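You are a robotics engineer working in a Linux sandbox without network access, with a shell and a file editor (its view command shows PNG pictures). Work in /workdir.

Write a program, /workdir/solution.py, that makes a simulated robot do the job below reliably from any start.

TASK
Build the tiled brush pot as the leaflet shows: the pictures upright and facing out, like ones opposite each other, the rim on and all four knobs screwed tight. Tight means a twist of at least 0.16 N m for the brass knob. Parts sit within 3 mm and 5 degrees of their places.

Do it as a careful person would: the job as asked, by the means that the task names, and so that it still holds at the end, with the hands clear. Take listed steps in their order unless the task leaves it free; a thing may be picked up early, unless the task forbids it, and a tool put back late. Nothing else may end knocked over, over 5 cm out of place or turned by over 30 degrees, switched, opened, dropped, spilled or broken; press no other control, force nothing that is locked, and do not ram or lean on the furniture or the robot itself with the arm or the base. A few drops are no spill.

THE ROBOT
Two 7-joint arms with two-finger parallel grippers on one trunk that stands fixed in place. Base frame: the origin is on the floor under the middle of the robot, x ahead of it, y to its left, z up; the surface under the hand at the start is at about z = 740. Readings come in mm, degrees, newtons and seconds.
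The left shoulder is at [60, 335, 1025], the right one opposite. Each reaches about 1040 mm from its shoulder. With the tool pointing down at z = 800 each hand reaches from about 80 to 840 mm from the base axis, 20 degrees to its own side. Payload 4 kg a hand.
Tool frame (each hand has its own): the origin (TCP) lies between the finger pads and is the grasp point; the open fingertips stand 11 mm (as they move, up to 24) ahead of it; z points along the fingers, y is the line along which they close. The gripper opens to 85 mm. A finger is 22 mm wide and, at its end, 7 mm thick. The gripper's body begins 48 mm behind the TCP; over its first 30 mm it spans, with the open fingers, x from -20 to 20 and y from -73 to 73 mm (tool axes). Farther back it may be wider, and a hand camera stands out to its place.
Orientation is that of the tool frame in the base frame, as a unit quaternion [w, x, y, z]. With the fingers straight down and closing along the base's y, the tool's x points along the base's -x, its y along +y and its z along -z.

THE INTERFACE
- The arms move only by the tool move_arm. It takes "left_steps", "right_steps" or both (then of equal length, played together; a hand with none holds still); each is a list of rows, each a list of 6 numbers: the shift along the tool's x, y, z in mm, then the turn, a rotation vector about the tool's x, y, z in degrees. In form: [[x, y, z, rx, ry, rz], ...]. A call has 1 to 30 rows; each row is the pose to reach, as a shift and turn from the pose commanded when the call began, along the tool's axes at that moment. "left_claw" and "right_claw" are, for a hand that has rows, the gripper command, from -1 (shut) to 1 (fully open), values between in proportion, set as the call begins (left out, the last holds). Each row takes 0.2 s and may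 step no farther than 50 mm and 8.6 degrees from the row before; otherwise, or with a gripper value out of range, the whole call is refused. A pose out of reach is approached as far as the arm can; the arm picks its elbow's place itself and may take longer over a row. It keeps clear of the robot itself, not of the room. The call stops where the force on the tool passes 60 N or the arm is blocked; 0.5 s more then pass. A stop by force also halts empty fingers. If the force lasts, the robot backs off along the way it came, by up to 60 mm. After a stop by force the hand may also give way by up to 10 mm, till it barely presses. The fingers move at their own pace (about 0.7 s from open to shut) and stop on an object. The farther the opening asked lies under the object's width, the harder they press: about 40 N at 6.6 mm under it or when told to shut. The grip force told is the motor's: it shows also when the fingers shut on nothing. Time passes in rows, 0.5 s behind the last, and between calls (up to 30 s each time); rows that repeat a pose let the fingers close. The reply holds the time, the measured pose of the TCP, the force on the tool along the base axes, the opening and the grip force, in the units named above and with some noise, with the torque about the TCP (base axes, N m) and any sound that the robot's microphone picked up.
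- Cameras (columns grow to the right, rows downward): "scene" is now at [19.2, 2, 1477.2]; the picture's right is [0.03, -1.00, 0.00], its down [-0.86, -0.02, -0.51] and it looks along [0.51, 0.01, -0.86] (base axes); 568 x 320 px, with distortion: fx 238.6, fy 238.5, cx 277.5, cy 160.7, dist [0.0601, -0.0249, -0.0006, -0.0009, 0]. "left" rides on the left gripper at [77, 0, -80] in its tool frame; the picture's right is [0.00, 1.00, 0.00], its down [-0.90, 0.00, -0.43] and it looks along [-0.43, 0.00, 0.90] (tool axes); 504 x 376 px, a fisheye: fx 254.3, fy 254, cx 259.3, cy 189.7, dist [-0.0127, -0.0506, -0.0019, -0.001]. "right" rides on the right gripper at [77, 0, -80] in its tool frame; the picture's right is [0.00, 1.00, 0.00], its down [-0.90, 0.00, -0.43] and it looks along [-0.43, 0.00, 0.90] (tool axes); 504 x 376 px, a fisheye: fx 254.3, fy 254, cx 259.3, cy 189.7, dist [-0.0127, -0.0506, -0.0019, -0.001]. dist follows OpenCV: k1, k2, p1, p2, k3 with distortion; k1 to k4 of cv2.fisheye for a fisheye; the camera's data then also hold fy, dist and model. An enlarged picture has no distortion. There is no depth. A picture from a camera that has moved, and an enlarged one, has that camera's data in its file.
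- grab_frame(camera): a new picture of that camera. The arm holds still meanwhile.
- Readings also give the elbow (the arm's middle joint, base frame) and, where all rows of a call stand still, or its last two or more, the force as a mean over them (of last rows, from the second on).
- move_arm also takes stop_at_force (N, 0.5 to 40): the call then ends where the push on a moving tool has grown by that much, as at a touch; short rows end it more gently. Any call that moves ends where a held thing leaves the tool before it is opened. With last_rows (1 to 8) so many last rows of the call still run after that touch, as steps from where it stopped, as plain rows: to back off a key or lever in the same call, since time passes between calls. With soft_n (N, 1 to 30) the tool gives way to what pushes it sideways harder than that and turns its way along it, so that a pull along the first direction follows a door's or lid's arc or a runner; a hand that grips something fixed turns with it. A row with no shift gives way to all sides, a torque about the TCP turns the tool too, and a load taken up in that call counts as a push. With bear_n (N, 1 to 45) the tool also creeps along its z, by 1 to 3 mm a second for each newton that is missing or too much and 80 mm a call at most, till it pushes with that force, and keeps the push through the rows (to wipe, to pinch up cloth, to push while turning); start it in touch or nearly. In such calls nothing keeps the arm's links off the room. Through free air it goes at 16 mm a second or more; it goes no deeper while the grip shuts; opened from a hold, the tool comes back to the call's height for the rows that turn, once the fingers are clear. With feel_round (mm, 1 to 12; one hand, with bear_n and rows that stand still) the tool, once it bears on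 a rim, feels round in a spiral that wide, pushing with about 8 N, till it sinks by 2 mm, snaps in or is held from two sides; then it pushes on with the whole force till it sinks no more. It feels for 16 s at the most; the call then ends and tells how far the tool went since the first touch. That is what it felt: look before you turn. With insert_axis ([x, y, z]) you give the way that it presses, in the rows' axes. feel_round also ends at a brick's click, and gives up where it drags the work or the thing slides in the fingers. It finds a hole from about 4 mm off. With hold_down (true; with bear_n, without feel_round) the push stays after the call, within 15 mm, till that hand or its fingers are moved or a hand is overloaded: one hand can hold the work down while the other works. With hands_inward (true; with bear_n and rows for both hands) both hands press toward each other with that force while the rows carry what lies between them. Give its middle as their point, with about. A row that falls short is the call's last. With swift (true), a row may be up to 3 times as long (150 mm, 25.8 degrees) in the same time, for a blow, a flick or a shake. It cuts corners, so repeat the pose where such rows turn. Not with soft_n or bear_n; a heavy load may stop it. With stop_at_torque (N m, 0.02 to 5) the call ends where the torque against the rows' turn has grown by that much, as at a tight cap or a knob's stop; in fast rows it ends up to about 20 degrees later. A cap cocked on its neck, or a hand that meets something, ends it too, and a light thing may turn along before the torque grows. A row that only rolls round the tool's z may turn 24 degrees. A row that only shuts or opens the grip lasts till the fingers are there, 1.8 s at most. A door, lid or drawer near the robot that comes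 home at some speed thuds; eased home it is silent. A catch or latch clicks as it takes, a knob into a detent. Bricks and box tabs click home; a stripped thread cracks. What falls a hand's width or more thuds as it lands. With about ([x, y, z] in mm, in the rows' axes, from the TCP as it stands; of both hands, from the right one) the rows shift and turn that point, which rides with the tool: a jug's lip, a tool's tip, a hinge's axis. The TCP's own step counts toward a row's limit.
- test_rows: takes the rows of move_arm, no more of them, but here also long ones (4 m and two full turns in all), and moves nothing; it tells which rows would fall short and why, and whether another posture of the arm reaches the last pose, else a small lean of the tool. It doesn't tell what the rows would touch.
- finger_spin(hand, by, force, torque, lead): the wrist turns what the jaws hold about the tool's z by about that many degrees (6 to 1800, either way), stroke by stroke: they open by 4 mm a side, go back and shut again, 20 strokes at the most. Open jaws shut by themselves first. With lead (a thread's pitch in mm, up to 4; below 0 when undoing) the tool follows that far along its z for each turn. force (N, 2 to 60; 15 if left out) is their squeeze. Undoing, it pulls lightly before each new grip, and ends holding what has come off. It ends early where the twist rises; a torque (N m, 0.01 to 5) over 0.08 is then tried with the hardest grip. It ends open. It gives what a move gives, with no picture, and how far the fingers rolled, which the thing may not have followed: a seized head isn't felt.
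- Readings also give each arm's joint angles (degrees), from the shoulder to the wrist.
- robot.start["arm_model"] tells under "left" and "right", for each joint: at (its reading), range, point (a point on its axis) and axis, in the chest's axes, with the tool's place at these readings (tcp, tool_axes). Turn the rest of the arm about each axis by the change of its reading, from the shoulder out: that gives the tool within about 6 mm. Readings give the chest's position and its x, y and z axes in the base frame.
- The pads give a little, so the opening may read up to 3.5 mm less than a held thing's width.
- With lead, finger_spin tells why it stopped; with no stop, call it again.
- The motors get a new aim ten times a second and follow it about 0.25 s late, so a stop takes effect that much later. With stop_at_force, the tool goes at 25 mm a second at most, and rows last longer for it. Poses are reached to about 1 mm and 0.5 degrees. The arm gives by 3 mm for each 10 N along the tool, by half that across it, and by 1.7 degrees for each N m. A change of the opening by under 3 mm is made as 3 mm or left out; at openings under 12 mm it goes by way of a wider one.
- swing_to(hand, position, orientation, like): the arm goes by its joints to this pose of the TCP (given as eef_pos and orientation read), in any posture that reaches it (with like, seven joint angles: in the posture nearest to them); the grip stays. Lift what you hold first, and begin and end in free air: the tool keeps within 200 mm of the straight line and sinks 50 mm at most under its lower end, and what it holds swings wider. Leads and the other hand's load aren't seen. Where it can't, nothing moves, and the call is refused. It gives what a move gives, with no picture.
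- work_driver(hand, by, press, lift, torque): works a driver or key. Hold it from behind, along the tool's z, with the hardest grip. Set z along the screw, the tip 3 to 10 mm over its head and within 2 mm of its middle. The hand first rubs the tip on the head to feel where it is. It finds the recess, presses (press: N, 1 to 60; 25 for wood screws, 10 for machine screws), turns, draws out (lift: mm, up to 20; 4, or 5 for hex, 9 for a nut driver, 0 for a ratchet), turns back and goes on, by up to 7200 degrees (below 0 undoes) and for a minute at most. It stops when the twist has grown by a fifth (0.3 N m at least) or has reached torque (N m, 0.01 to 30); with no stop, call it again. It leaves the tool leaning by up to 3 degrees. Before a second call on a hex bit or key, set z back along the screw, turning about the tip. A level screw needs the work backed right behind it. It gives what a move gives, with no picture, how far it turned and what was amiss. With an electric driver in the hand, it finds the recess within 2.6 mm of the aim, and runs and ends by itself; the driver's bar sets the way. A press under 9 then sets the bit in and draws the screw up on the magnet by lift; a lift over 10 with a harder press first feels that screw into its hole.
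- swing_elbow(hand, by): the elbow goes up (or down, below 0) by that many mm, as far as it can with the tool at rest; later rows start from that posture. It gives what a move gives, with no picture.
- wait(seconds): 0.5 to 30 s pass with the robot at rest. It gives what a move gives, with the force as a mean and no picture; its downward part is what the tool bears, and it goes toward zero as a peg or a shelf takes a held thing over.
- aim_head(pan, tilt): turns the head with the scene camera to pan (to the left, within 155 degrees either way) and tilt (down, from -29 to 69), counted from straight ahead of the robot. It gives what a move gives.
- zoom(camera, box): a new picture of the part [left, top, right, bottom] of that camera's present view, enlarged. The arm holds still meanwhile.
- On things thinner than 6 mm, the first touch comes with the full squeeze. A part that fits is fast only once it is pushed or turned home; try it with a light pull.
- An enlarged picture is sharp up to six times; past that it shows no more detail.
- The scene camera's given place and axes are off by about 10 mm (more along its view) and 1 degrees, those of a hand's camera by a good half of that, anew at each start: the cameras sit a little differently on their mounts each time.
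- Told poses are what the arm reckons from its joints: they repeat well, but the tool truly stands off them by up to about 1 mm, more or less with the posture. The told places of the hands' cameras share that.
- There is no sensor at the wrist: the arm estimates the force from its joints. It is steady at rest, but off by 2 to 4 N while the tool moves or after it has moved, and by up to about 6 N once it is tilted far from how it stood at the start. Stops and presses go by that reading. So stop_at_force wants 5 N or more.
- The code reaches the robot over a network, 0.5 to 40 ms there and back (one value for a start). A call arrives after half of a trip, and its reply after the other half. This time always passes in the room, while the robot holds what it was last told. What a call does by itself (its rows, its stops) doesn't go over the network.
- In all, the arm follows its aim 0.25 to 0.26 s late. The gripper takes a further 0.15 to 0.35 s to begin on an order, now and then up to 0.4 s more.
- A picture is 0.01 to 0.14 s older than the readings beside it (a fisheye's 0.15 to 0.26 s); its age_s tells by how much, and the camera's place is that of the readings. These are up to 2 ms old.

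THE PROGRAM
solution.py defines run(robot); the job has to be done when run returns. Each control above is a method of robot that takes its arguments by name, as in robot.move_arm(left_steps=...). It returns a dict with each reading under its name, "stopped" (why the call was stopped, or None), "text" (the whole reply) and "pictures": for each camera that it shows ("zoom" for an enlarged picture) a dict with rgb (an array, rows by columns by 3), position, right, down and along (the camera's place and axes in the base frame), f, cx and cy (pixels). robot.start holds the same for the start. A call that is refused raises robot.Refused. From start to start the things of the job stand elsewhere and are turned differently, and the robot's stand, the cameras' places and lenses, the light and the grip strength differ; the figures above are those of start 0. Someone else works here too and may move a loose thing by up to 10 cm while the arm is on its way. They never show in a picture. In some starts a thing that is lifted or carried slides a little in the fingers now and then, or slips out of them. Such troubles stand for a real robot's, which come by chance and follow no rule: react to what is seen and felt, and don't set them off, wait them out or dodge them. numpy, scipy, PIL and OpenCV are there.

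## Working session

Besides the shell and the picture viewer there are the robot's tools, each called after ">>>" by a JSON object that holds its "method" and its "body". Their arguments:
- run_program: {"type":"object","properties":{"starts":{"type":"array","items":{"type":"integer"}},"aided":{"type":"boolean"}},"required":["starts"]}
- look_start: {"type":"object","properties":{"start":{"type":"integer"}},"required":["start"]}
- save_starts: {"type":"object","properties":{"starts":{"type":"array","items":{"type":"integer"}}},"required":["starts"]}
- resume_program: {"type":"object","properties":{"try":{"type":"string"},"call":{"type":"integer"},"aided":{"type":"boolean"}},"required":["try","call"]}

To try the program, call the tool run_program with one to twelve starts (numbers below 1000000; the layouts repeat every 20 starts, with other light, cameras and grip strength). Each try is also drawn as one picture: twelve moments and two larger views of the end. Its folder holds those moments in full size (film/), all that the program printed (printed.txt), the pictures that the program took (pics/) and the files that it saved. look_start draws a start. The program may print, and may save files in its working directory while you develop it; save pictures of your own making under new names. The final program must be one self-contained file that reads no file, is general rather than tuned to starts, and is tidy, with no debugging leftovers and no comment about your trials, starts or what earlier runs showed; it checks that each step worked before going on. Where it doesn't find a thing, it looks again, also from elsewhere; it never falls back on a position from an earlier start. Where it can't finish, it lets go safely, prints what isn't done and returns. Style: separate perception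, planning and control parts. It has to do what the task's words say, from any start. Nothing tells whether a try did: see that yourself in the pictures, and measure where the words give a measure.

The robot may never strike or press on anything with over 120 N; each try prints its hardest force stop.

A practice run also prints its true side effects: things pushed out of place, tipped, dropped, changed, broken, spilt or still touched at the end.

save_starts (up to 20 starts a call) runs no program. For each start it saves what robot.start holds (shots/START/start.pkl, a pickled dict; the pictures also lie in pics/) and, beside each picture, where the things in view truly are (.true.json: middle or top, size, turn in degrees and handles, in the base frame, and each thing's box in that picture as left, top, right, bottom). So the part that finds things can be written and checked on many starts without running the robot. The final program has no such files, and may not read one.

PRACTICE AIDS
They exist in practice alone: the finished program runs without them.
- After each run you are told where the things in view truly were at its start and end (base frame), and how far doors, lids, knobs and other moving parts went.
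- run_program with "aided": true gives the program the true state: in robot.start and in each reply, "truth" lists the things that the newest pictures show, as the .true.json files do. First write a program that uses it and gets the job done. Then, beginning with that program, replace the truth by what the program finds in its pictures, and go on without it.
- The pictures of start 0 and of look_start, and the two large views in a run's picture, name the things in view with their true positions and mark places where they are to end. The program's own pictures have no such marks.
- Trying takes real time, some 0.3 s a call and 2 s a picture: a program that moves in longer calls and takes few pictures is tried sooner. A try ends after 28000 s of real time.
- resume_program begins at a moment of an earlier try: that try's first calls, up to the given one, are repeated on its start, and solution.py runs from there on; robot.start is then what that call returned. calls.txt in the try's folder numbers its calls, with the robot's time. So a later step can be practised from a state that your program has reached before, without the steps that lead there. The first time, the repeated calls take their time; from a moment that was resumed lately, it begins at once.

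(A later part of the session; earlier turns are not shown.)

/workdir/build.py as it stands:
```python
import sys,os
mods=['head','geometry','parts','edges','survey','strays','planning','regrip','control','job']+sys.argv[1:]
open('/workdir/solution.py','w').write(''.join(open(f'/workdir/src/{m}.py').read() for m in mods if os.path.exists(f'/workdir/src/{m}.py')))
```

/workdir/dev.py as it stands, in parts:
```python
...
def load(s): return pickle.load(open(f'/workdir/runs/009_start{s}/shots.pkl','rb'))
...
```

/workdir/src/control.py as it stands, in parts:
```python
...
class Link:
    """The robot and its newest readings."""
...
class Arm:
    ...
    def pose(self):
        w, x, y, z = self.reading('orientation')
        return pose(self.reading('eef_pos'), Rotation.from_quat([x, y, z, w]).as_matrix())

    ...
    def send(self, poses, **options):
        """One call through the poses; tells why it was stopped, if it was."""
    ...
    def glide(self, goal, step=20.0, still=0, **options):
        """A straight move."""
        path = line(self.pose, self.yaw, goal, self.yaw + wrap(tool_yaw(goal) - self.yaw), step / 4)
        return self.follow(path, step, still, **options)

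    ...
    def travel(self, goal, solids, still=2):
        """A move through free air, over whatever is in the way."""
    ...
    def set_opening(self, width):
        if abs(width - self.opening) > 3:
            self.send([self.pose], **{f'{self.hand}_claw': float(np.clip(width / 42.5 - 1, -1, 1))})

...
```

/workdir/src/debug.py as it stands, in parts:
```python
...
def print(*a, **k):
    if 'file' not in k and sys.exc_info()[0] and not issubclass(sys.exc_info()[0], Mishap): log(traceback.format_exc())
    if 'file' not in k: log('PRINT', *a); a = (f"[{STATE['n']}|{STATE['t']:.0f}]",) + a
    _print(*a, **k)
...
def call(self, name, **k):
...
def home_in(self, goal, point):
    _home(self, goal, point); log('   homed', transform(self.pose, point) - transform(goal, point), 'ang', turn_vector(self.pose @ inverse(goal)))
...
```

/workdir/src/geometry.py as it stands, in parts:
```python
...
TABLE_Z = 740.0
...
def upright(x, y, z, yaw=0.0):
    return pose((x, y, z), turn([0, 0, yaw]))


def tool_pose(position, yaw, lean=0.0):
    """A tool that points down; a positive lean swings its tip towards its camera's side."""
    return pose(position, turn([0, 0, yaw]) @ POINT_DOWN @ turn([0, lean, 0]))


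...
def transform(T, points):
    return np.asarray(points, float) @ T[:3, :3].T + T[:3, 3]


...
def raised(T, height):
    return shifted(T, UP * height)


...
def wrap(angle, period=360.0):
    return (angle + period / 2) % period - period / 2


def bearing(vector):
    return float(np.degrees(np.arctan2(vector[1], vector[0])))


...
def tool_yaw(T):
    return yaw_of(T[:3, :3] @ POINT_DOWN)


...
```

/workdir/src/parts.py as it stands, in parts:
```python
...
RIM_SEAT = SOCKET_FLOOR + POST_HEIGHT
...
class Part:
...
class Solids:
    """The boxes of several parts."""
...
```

```bash
cd /workdir && cat > src/exp6.py <<'E'
def _run(robot):
    link = Link(robot); A, B = Arm(link, 'left'), Arm(link, 'right')
    def truth(r, name): return [t for t in r.get('truth') or STATE['truth'] if t['name'] == name]
    r = link.call('zoom', camera='scene', box=[100, 0, 500, 320])
    b = truth(r, 'pot base')[0]; base = Part('base', upright(*b['centre'][:2], TABLE_Z, b['yaw']))
    k = max(truth(r, 'brass knob'), key=lambda t: t['centre'][2]); kp = np.array(k['centre'], float)
    S = Solids([base, Part('rim', base.pose @ upright(0, 0, RIM_SEAT + 12))])
    rod = 2 * base.pose[:3, 3] - kp; rod[2] = 897.5
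    out = bearing(kp - rod)
    B.set_opening(24); B.travel(raised(tool_pose(rod, out, -15) @ pose((0, 0, 0)), 60), S)
    tipoff = transform(tool_pose((0, 0, 0), out, -15), (0, 0, 18)); gB = tool_pose(rod - np.r_[tipoff[:2], 0], out, -15)
    B.glide(raised(gB, 20)); B.home_in(gB, np.zeros(3))
    yaw = out + 180 + 25; yaw += wrap(k['yaw'] - yaw, 30)
    gA = tool_pose(np.r_[kp[:2], 896.0], yaw)
    A.set_opening(38); A.travel(raised(gA, 50), S); A.glide(raised(gA, 15)); A.home_in(gA, np.zeros(3))
    A.set_opening(0); B.set_opening(0)
    rows = []
    def note(tag):
        r = link.call('wait', seconds=1.0)
        kk = min(truth(r, 'brass knob'), key=lambda t: np.linalg.norm(t['centre'] - kp))
        rows.append((tag, r['left_moment'][2], tool_yaw(A.pose), tool_yaw(B.pose), A.opening, kk['yaw'], truth(r, 'pot base')[0]['yaw'], *r['left_force'], A.pose[2, 3]))
    for _ in range(4): note('rest')
    axis, start, ang = A.pose[:3, 3] * (1, 1, 0), B.pose, 0
    def go(to, step):
        nonlocal ang
        for a in np.arange(ang, to + 1e-6 * np.sign(step), step)[1:]:
            B.send([pose(axis) @ upright(0, 0, 0, a) @ pose(-axis) @ start]); note(f'{a:.1f}')
        ang = to
    go(2, 0.5); go(-44, -1); go(16, 1); go(0, -1)
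    A.set_opening(38)
    for _ in range(4): note('open')
    pickle.dump(rows, open('rows.pkl', 'wb'))
E
python build.py debug exp6 && python -c "import solution"
```

```text
(no output)
```

>>> {"method": "resume_program", "body": {"try": "029_start65", "call": 455, "aided": true}}

```text
start 65: the program ran to its end; ended at 1149 s after 276 calls; force stops 0; side effects: pot base is still touched; picture: runs/030_start65/film.png
truly, at the start (base frame, mm): pot base middle [468.0, -141.0, 809.0], turned -176.0 degrees; grooved post middle [382.0, 62.0, 804.0], turned -111.0 degrees; tall fish tile middle [426.0, -306.0, 802.0], turned -89.0 degrees; grooved post middle [441.0, 41.0, 804.0], turned -21.0 degrees; tall flower tile middle [488.0, -305.0, 802.0], turned -89.0 degrees; grooved post middle [499.0, 19.0, 804.0], turned -111.0 degrees; tall fish tile middle [550.0, -304.0, 802.0], turned -89.0 degrees; grooved post middle [557.0, -3.0, 804.0], turned 159.0 degrees; tall flower tile middle [612.0, -303.0, 802.0], turned -89.0 degrees; square rim middle [432.0, 276.0, 746.0], turned -37.0 degrees; brass knob middle [551.0, -480.0, 749.0], turned 73.0 degrees; brass knob middle [578.0, -431.0, 749.0], turned -154.0 degrees; brass knob middle [447.0, -509.0, 749.0], turned 159.0 degrees; brass knob middle [667.0, -458.0, 749.0], turned 129.0 degrees; tile rack middle [519.0, -305.0, 759.0], turned -89.0 degrees; peg stand middle [470.0, 30.0, 757.0], turned -111.0 degrees
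truly, at the end (base frame, mm): pot base middle [466.0, -137.0, 809.0], turned -176.0 degrees; grooved post middle [508.0, -90.0, 804.0], turned -176.0 degrees; tall fish tile middle [511.0, -135.0, 807.0], turned 93.0 degrees; grooved post middle [423.0, -185.0, 804.0], turned 4.0 degrees; tall flower tile middle [464.0, -93.0, 807.0], turned -176.0 degrees; grooved post middle [417.0, -96.0, 804.0], turned -87.0 degrees; tall fish tile middle [421.0, -140.0, 807.0], turned -86.0 degrees; grooved post middle [514.0, -180.0, 804.0], turned 93.0 degrees; tall flower tile middle [468.0, -182.0, 807.0], turned 3.0 degrees; square rim middle [465.0, -137.0, 863.0], turned -86.0 degrees; brass knob middle [551.0, -480.0, 749.0], turned 73.0 degrees; brass knob middle [578.0, -431.0, 749.0], turned -154.0 degrees; brass knob middle [418.0, -96.0, 878.0], turned -135.0 degrees; brass knob middle [667.0, -458.0, 749.0], turned 129.0 degrees; tile rack middle [519.0, -305.0, 759.0], turned -89.0 degrees; peg stand middle [470.0, 30.0, 757.0], turned -111.0 degrees
end t 1149.3 calls 274 pictures 0 cpu 1 MB 108
```

```bash
cd /workdir && cat > t39.py <<'E'
import pickle,sys,numpy as np
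R=pickle.load(open(f'runs/{sys.argv[1]}/rows.pkl','rb'))
w=lambda a:(a+180)%360-180
a0,b0=R[0][2],R[0][3]
for r in R: print(f"{r[0]:>6} Mz {r[1]:6.2f} A {w(r[2]-a0):5.2f} B {w(r[3]-b0):6.1f} w {r[4]:.1f} rel {w(r[5]-r[6]):5.0f} k {r[5]:5.0f} F {r[7]:5.1f} {r[8]:5.1f} {r[9]:5.1f} z {r[10]:.1f}")
E
python t39.py 030_start65
```

```text
  rest Mz  -0.15 A  0.00 B    0.0 w 21.2 rel    37 k  -139 F   1.9   0.7   1.2 z 896.3
  rest Mz  -0.14 A  0.00 B    0.0 w 21.2 rel    37 k  -139 F   1.8   0.7   1.3 z 896.3
  rest Mz  -0.16 A  0.00 B    0.0 w 21.2 rel    37 k  -139 F   2.0   0.3   0.7 z 896.3
  rest Mz  -0.17 A  0.00 B    0.0 w 21.2 rel    37 k  -139 F   2.1   0.1   0.5 z 896.3
   0.5 Mz  -0.13 A  0.00 B    0.0 w 21.2 rel    37 k  -139 F   2.2   0.0   0.7 z 896.3
   1.0 Mz  -0.15 A -0.02 B    1.4 w 20.8 rel    38 k  -137 F   2.4  -0.5   0.8 z 896.3
   1.5 Mz  -0.16 A -0.02 B    1.4 w 20.8 rel    38 k  -137 F   2.2  -0.3   0.9 z 896.3
   2.0 Mz  -0.16 A -0.02 B    1.9 w 20.8 rel    37 k  -137 F   1.5   0.0   0.9 z 896.3
   1.0 Mz  -0.18 A -0.13 B    1.4 w 20.8 rel    38 k  -137 F   0.9   0.5   0.3 z 896.3
   0.0 Mz  -0.36 A -0.36 B   -0.1 w 20.8 rel    39 k  -137 F  -0.2  -0.7   0.7 z 896.3
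  -1.0 Mz  -0.34 A -0.25 B   -1.1 w 20.8 rel    40 k  -137 F   0.5  -1.9   0.1 z 896.3
  -2.0 Mz  -0.36 A -0.13 B   -1.9 w 20.8 rel    41 k  -137 F  -0.6  -1.4   0.5 z 896.3
  -3.0 Mz  -0.33 A -0.25 B   -2.9 w 20.8 rel    42 k  -137 F  -1.1  -0.9   0.6 z 896.3
  -4.0 Mz  -0.31 A -0.13 B   -4.1 w 20.8 rel    43 k  -137 F  -1.5  -0.8   0.8 z 896.3
  -5.0 Mz  -0.29 A -0.13 B   -4.9 w 20.8 rel    44 k  -137 F  -1.2  -1.2   0.0 z 896.3
  -6.0 Mz  -0.31 A -0.13 B   -6.3 w 20.8 rel    45 k  -137 F  -1.3  -1.0   0.4 z 896.3
  -7.0 Mz  -0.26 A -0.13 B   -6.7 w 20.8 rel    46 k  -137 F  -0.3  -0.6   0.6 z 896.3
  -8.0 Mz  -0.25 A -0.13 B   -8.0 w 20.8 rel    47 k  -137 F   0.4  -1.3  -0.4 z 896.2
  -9.0 Mz  -0.23 A -0.13 B   -9.1 w 20.8 rel    48 k  -137 F  -0.4  -0.9  -0.4 z 896.2
 -10.0 Mz  -0.25 A -0.13 B   -9.9 w 20.8 rel    49 k  -137 F  -0.9  -0.9  -0.5 z 896.2
 -11.0 Mz  -0.22 A -0.13 B  -11.0 w 20.8 rel    50 k  -137 F  -0.4  -0.8  -0.4 z 896.2
 -12.0 Mz  -0.26 A -0.13 B  -12.0 w 20.8 rel    52 k  -136 F   0.1  -1.1  -0.4 z 896.2
 -13.0 Mz  -0.26 A -0.13 B  -12.9 w 20.8 rel    53 k  -136 F   0.2  -1.6  -0.5 z 896.2
 -14.0 Mz  -0.24 A -0.13 B  -14.3 w 20.8 rel    54 k  -136 F  -0.1  -0.8  -0.4 z 896.1
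 -15.0 Mz  -0.24 A  0.00 B  -14.8 w 20.8 rel    55 k  -136 F   0.3  -1.1  -0.3 z 896.1
 -16.0 Mz  -0.22 A -0.02 B  -16.0 w 20.8 rel    57 k  -135 F   0.5  -1.5  -0.5 z 896.1
 -17.0 Mz  -0.23 A -0.02 B  -17.2 w 20.8 rel    58 k  -135 F   0.3  -1.3  -0.5 z 896.1
 -18.0 Mz  -0.23 A -0.02 B  -17.7 w 20.8 rel    59 k  -135 F  -0.1  -1.1  -0.5 z 896.1
 -19.0 Mz  -0.25 A  0.00 B  -19.0 w 20.8 rel    60 k  -135 F   0.3  -1.4  -0.2 z 896.1
 -20.0 Mz  -0.20 A  0.00 B  -19.9 w 20.8 rel    61 k  -135 F   0.1  -1.5  -0.5 z 896.1
 -21.0 Mz  -0.20 A  0.00 B  -21.4 w 20.8 rel    62 k  -135 F   0.0  -1.4  -0.4 z 896.1
 -22.0 Mz  -0.24 A  0.00 B  -21.9 w 20.4 rel    63 k  -135 F  -0.1  -1.3  -0.5 z 896.1
 -23.0 Mz  -0.16 A -0.02 B  -23.0 w 20.4 rel    64 k  -135 F   0.9  -1.8  -0.5 z 896.1
 -24.0 Mz  -0.20 A -0.02 B  -24.0 w 20.4 rel    65 k  -135 F   0.4  -1.1  -0.5 z 896.1
 -25.0 Mz  -0.22 A -0.02 B  -24.9 w 20.4 rel    66 k  -135 F  -0.6   0.2  -0.5 z 896.1
 -26.0 Mz  -0.21 A -0.02 B  -26.0 w 20.4 rel    67 k  -135 F   0.1  -0.1  -0.7 z 896.2
 -27.0 Mz  -0.22 A -0.02 B  -27.0 w 20.4 rel    68 k  -135 F   0.4  -0.9  -0.8 z 896.2
 -28.0 Mz  -0.17 A -0.02 B  -28.0 w 20.4 rel    69 k  -135 F   1.1  -1.9  -0.7 z 896.2
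 -29.0 Mz  -0.20 A -0.02 B  -28.9 w 20.4 rel    71 k  -135 F   0.2  -1.6  -0.6 z 896.2
 -30.0 Mz  -0.17 A -0.02 B  -30.2 w 20.4 rel    72 k  -134 F   0.3  -1.6  -0.7 z 896.2
 -31.0 Mz  -0.20 A -0.02 B  -30.8 w 20.4 rel    73 k  -134 F   0.7  -1.7  -0.7 z 896.2
 -32.0 Mz  -0.21 A -0.02 B  -32.0 w 20.8 rel    74 k  -134 F   0.8  -1.8  -0.8 z 896.2
 -33.0 Mz  -0.16 A -0.02 B  -33.2 w 20.8 rel    75 k  -134 F   0.9  -2.0  -0.6 z 896.2
 -34.0 Mz  -0.17 A -0.02 B  -33.7 w 20.8 rel    76 k  -134 F   0.8  -2.1  -0.6 z 896.2
 -35.0 Mz  -0.15 A -0.02 B  -35.6 w 20.8 rel    78 k  -134 F   0.1  -1.0  -0.8 z 896.2
 -36.0 Mz  -0.15 A -0.02 B  -35.6 w 20.8 rel    78 k  -134 F   0.0  -1.2  -0.8 z 896.2
 -37.0 Mz  -0.23 A -0.02 B  -37.2 w 20.8 rel    79 k  -134 F   0.6  -1.8  -0.9 z 896.2
 -38.0 Mz  -0.18 A -0.02 B  -37.8 w 20.8 rel    80 k  -134 F   1.1  -2.7  -0.8 z 896.3
 -39.0 Mz  -0.18 A -0.02 B  -39.0 w 20.8 rel    82 k  -134 F   0.8  -2.2  -0.7 z 896.3
 -40.0 Mz  -0.16 A -0.02 B  -40.3 w 20.8 rel    82 k  -134 F   1.1  -1.5  -0.7 z 896.3
 -41.0 Mz  -0.18 A  0.00 B  -40.8 w 20.8 rel    83 k  -134 F   0.7  -1.1  -0.8 z 896.4
 -42.0 Mz  -0.17 A  0.00 B  -42.2 w 20.8 rel    84 k  -134 F   0.2  -0.5  -0.7 z 896.4
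 -43.0 Mz  -0.17 A  0.00 B  -42.7 w 20.8 rel    85 k  -134 F  -0.4  -0.3  -0.7 z 896.4
 -44.0 Mz  -0.20 A  0.00 B  -44.3 w 20.8 rel    86 k  -134 F   0.5  -1.4  -0.7 z 896.4
 -43.0 Mz  -0.19 A  0.11 B  -43.0 w 20.8 rel    86 k  -134 F   1.5  -1.0  -0.6 z 896.4
 -42.0 Mz  -0.19 A  0.11 B  -42.1 w 20.8 rel    84 k  -134 F   2.2  -0.5  -0.7 z 896.4
 -41.0 Mz  -0.20 A  0.11 B  -40.8 w 20.8 rel    84 k  -134 F   2.5  -0.4  -0.6 z 896.4
 -40.0 Mz  -0.20 A  0.11 B  -39.9 w 20.8 rel    82 k  -134 F   2.5  -0.7  -0.7 z 896.4
 -39.0 Mz  -0.20 A  0.11 B  -39.4 w 20.8 rel    82 k  -134 F   2.5  -1.0  -0.7 z 896.4
 -38.0 Mz  -0.19 A  0.11 B  -37.4 w 20.8 rel    80 k  -134 F   2.3  -1.1  -0.7 z 896.4
 -37.0 Mz  -0.20 A  0.11 B  -37.2 w 20.8 rel    79 k  -134 F   2.5  -1.1  -0.7 z 896.4
 -36.0 Mz  -0.18 A  0.11 B  -36.3 w 20.8 rel    79 k  -134 F   2.5  -0.8  -0.7 z 896.4
 -35.0 Mz  -0.23 A  0.11 B  -34.9 w 20.8 rel    77 k  -134 F   2.3  -0.9  -0.6 z 896.4
 -34.0 Mz  -0.24 A  0.11 B  -33.8 w 20.8 rel    77 k  -134 F   2.5  -1.0  -0.5 z 896.4
 -33.0 Mz  -0.23 A  0.11 B  -33.1 w 20.8 rel    76 k  -134 F   2.5  -1.0  -0.6 z 896.4
 -32.0 Mz  -0.21 A  0.11 B  -32.1 w 20.8 rel    74 k  -134 F   2.4  -0.9  -0.6 z 896.3
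 -31.0 Mz  -0.20 A  0.11 B  -30.6 w 20.8 rel    73 k  -134 F   2.4   0.7  -0.5 z 896.4
 -30.0 Mz  -0.21 A  0.11 B  -30.2 w 20.8 rel    73 k  -134 F   3.1   0.4  -0.6 z 896.3
 -29.0 Mz  -0.21 A  0.11 B  -29.1 w 20.8 rel    71 k  -134 F   2.2   0.1  -0.5 z 896.3
 -28.0 Mz  -0.20 A  0.11 B  -28.0 w 20.8 rel    70 k  -134 F   1.6   0.5  -0.6 z 896.3
 -27.0 Mz  -0.23 A  0.11 B  -27.0 w 20.8 rel    70 k  -134 F   2.4   0.0  -0.5 z 896.3
 -26.0 Mz  -0.17 A  0.11 B  -25.7 w 20.8 rel    68 k  -134 F   2.6  -0.2  -0.5 z 896.3
 -25.0 Mz  -0.19 A  0.11 B  -25.2 w 20.8 rel    68 k  -133 F   2.7  -0.3  -0.5 z 896.3
 -24.0 Mz  -0.17 A  0.11 B  -24.1 w 20.8 rel    67 k  -133 F   2.8  -0.5  -0.6 z 896.3
 -23.0 Mz  -0.18 A  0.11 B  -22.8 w 20.8 rel    66 k  -133 F   2.3   0.3  -0.6 z 896.3
 -22.0 Mz  -0.18 A  0.11 B  -21.9 w 20.8 rel    66 k  -133 F   1.9   1.0  -0.6 z 896.3
 -21.0 Mz  -0.21 A  0.11 B  -21.2 w 20.8 rel    65 k  -133 F   2.1   0.4  -0.6 z 896.3
 -20.0 Mz  -0.23 A  0.11 B  -20.3 w 20.8 rel    64 k  -133 F   2.3   0.3  -0.6 z 896.3
 -19.0 Mz  -0.16 A  0.11 B  -18.6 w 20.8 rel    62 k  -133 F   2.5   0.7  -0.6 z 896.3
 -18.0 Mz  -0.17 A  0.00 B  -18.2 w 20.8 rel    61 k  -133 F   2.2   1.5  -0.6 z 896.3
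 -17.0 Mz  -0.18 A  0.00 B  -17.2 w 20.8 rel    60 k  -133 F   2.0   1.8  -0.5 z 896.2
 -16.0 Mz  -0.13 A  0.11 B  -15.7 w 20.8 rel    59 k  -133 F   2.4   1.4  -0.5 z 896.2
 -15.0 Mz  -0.15 A  0.11 B  -15.2 w 20.8 rel    58 k  -133 F   2.4   1.3  -0.5 z 896.2
 -14.0 Mz  -0.13 A  0.00 B  -14.1 w 20.8 rel    57 k  -133 F   2.2   1.0  -0.6 z 896.2
 -13.0 Mz  -0.13 A  0.11 B  -13.1 w 20.8 rel    57 k  -133 F   2.9   0.4  -0.6 z 896.2
 -12.0 Mz  -0.17 A  0.11 B  -12.0 w 20.8 rel    55 k  -133 F   2.8   0.9   0.0 z 896.2
 -11.0 Mz  -0.13 A  0.11 B  -10.5 w 20.8 rel    55 k  -132 F   3.5  -0.2  -0.5 z 896.2
 -10.0 Mz  -0.17 A  0.11 B  -10.4 w 20.8 rel    54 k  -132 F   2.8   1.3   0.0 z 896.2
  -9.0 Mz  -0.16 A  0.11 B   -9.0 w 20.8 rel    54 k  -132 F   2.7   1.4  -0.3 z 896.2
  -8.0 Mz  -0.16 A  0.11 B   -7.9 w 20.8 rel    52 k  -132 F   2.7   1.3  -0.2 z 896.2
  -7.0 Mz  -0.21 A  0.11 B   -6.7 w 20.8 rel    51 k  -132 F   3.1   0.7  -0.5 z 896.2
  -6.0 Mz  -0.21 A  0.11 B   -6.3 w 20.8 rel    50 k  -132 F   3.5   0.6  -0.5 z 896.2
  -5.0 Mz  -0.11 A  0.23 B   -4.9 w 20.8 rel    49 k  -132 F   3.3   1.3  -0.2 z 896.2
  -4.0 Mz  -0.10 A  0.23 B   -4.4 w 20.8 rel    49 k  -132 F   3.2   1.8  -0.2 z 896.2
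  -3.0 Mz  -0.13 A  0.23 B   -2.9 w 20.8 rel    48 k  -132 F   3.6   2.1  -0.2 z 896.2
  -2.0 Mz  -0.23 A  0.23 B   -1.8 w 20.8 rel    48 k  -131 F   3.6   1.5  -0.2 z 896.2
  -1.0 Mz  -0.07 A  0.23 B   -1.2 w 20.8 rel    47 k  -131 F   3.9   1.8  -0.2 z 896.2
   0.0 Mz  -0.16 A  0.23 B    0.2 w 20.8 rel    45 k  -131 F   3.7   1.9  -0.2 z 896.2
   1.0 Mz  -0.20 A  0.23 B    0.7 w 20.8 rel    45 k  -131 F   3.6   1.5  -0.2 z 896.2
   2.0 Mz  -0.19 A  0.23 B    2.1 w 20.8 rel    44 k  -131 F   3.7   2.2   0.1 z 896.2
   3.0 Mz  -0.16 A  0.34 B    3.2 w 20.8 rel    44 k  -130 F   3.1   2.4   0.1 z 896.2
   4.0 Mz  -0.16 A  0.23 B    4.1 w 20.8 rel    43 k  -130 F   3.5   2.5   0.2 z 896.2
   5.0 Mz  -0.20 A  0.34 B    5.0 w 20.8 rel    42 k  -130 F   3.1   2.2   0.4 z 896.2
   6.0 Mz  -0.13 A  0.34 B    5.8 w 20.8 rel    41 k  -130 F   3.6   2.1   0.1 z 896.2
   7.0 Mz  -0.21 A  0.34 B    6.8 w 20.8 rel    39 k  -130 F   3.6   1.8   0.0 z 896.2
   8.0 Mz  -0.26 A  0.34 B    8.3 w 20.8 rel    39 k  -130 F   3.5   1.9   0.0 z 896.2
   9.0 Mz  -0.28 A  0.34 B    9.0 w 20.8 rel    39 k  -129 F   3.6   2.1   0.1 z 896.2
  10.0 Mz  -0.20 A  0.34 B   10.0 w 20.8 rel    38 k  -129 F   3.6   2.1   0.0 z 896.2
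  11.0 Mz  -0.15 A  0.45 B   11.1 w 20.8 rel    37 k  -128 F   3.0   2.8   0.4 z 896.1
  12.0 Mz  -0.20 A  0.34 B   11.9 w 20.8 rel    37 k  -128 F   3.0   2.9   0.5 z 896.1
  13.0 Mz  -0.20 A  0.34 B   13.1 w 20.8 rel    36 k  -128 F   2.9   2.8   0.1 z 896.1
  14.0 Mz  -0.04 A  0.45 B   13.7 w 20.8 rel    36 k  -127 F   2.5   3.5   0.3 z 896.1
  15.0 Mz  -0.07 A  0.34 B   15.0 w 20.8 rel    35 k  -127 F   2.4   3.8   0.4 z 896.1
  16.0 Mz  -0.12 A  0.34 B   15.9 w 21.2 rel    35 k  -126 F   1.9   3.5   0.6 z 896.1
  15.0 Mz  -0.14 A  0.23 B   15.4 w 21.2 rel    35 k  -126 F   1.7   3.8   0.8 z 896.0
  14.0 Mz  -0.13 A  0.11 B   14.0 w 21.2 rel    34 k  -127 F   1.3   3.5   0.4 z 896.1
  13.0 Mz   0.00 A  0.11 B   12.9 w 20.8 rel    34 k  -129 F   1.1   3.0  -0.2 z 896.3
  12.0 Mz   0.00 A  0.00 B   12.0 w 20.8 rel    35 k  -129 F   1.7   1.8  -0.1 z 896.3
  11.0 Mz  -0.08 A  0.00 B   11.0 w 20.8 rel    34 k  -131 F   1.6   0.8   0.0 z 896.3
  10.0 Mz  -0.07 A  0.00 B   10.1 w 20.8 rel    35 k  -131 F   1.0   0.5  -0.2 z 896.3
   9.0 Mz  -0.09 A -0.13 B    8.9 w 20.8 rel    35 k  -132 F   0.0   0.2  -0.3 z 896.2
   8.0 Mz  -0.09 A -0.13 B    8.0 w 20.8 rel    35 k  -133 F  -0.5  -0.3  -0.3 z 896.2
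   7.0 Mz  -0.08 A -0.13 B    7.1 w 20.8 rel    36 k  -133 F  -1.4  -0.4  -0.3 z 896.2
   6.0 Mz   0.05 A -0.13 B    5.8 w 20.8 rel    36 k  -134 F  -1.7  -0.5  -0.4 z 896.2
   5.0 Mz  -0.06 A -0.25 B    5.0 w 20.4 rel    36 k  -135 F  -2.3  -0.2  -0.3 z 896.2
   4.0 Mz  -0.04 A -0.13 B    4.0 w 20.4 rel    37 k  -135 F  -2.6   0.0   0.1 z 896.3
   3.0 Mz  -0.07 A -0.13 B    3.1 w 20.4 rel    38 k  -135 F  -1.9  -0.7   0.2 z 896.3
   2.0 Mz  -0.12 A -0.25 B    2.1 w 20.4 rel    39 k  -135 F  -2.3   0.1   1.0 z 896.3
   1.0 Mz  -0.12 A -0.25 B    1.0 w 20.4 rel    40 k  -135 F  -2.4   0.6   0.7 z 896.3
   0.0 Mz  -0.17 A -0.25 B    0.0 w 20.4 rel    41 k  -135 F  -2.0   0.0   0.1 z 896.3
  open Mz  -0.14 A  0.23 B   -0.0 w 37.6 rel    41 k  -135 F   0.2   2.2   0.1 z 896.2
  open Mz  -0.15 A  0.23 B   -0.0 w 37.6 rel    41 k  -135 F   0.2   2.2   0.1 z 896.3
  open Mz  -0.15 A  0.23 B   -0.0 w 37.6 rel    41 k  -135 F   0.2   2.3   0.2 z 896.3
  open Mz  -0.15 A  0.23 B   -0.0 w 37.6 rel    41 k  -135 F   0.2   2.2   0.1 z 896.3
```

```bash
cd /workdir; ls; wc -l src/*.py; cat build.py
```

```text
armdev.py
base_lib.py
build.py
dev.py
dump.py
ed.py
ev.sh
lay.py
lg.sh
log.txt
main.py
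meas.py
mont.py
pics
probe009.py
pv.py
runs
shots
solution.py
src
src_014
src_016
start0
sv.py
t0.py
t1.py
t10.py
t11.py
t12.py
t13.py
t14.py
t15.py
t16.py
t17.py
t18.py
t19.py
t2.py
t20.py
t21.py
t22.py
t23.py
t24.py
t25.py
t26.py
t27.py
t28.py
t29.py
t3.py
t30.py
t31.py
t32.py
t33.py
t34.py
t35.py
t36.py
t37.py
t38.py
t39.py
t4.py
t5.py
t6.py
t7.py
t8.py
t9.py
tab.py
v
    51 src/arm0.py
   245 src/control.py
    94 src/debug.py
   287 src/edges.py
    26 src/exp1.py
    43 src/exp2.py
    11 src/exp3.py
    33 src/exp4.py
    34 src/exp5.py
    32 src/exp6.py
   107 src/geometry.py
     7 src/head.py
   566 src/job.py
   319 src/parts.py
   342 src/planning.py
   150 src/regrip.py
   250 src/strays.py
   161 src/survey.py
  2758 total
import sys,os
mods=['head','geometry','parts','edges','survey','strays','planning','regrip','control','job']+sys.argv[1:]
open('/workdir/solution.py','w').write(''.join(open(f'/workdir/src/{m}.py').read() for m in mods if os.path.exists(f'/workdir/src/{m}.py')))
```

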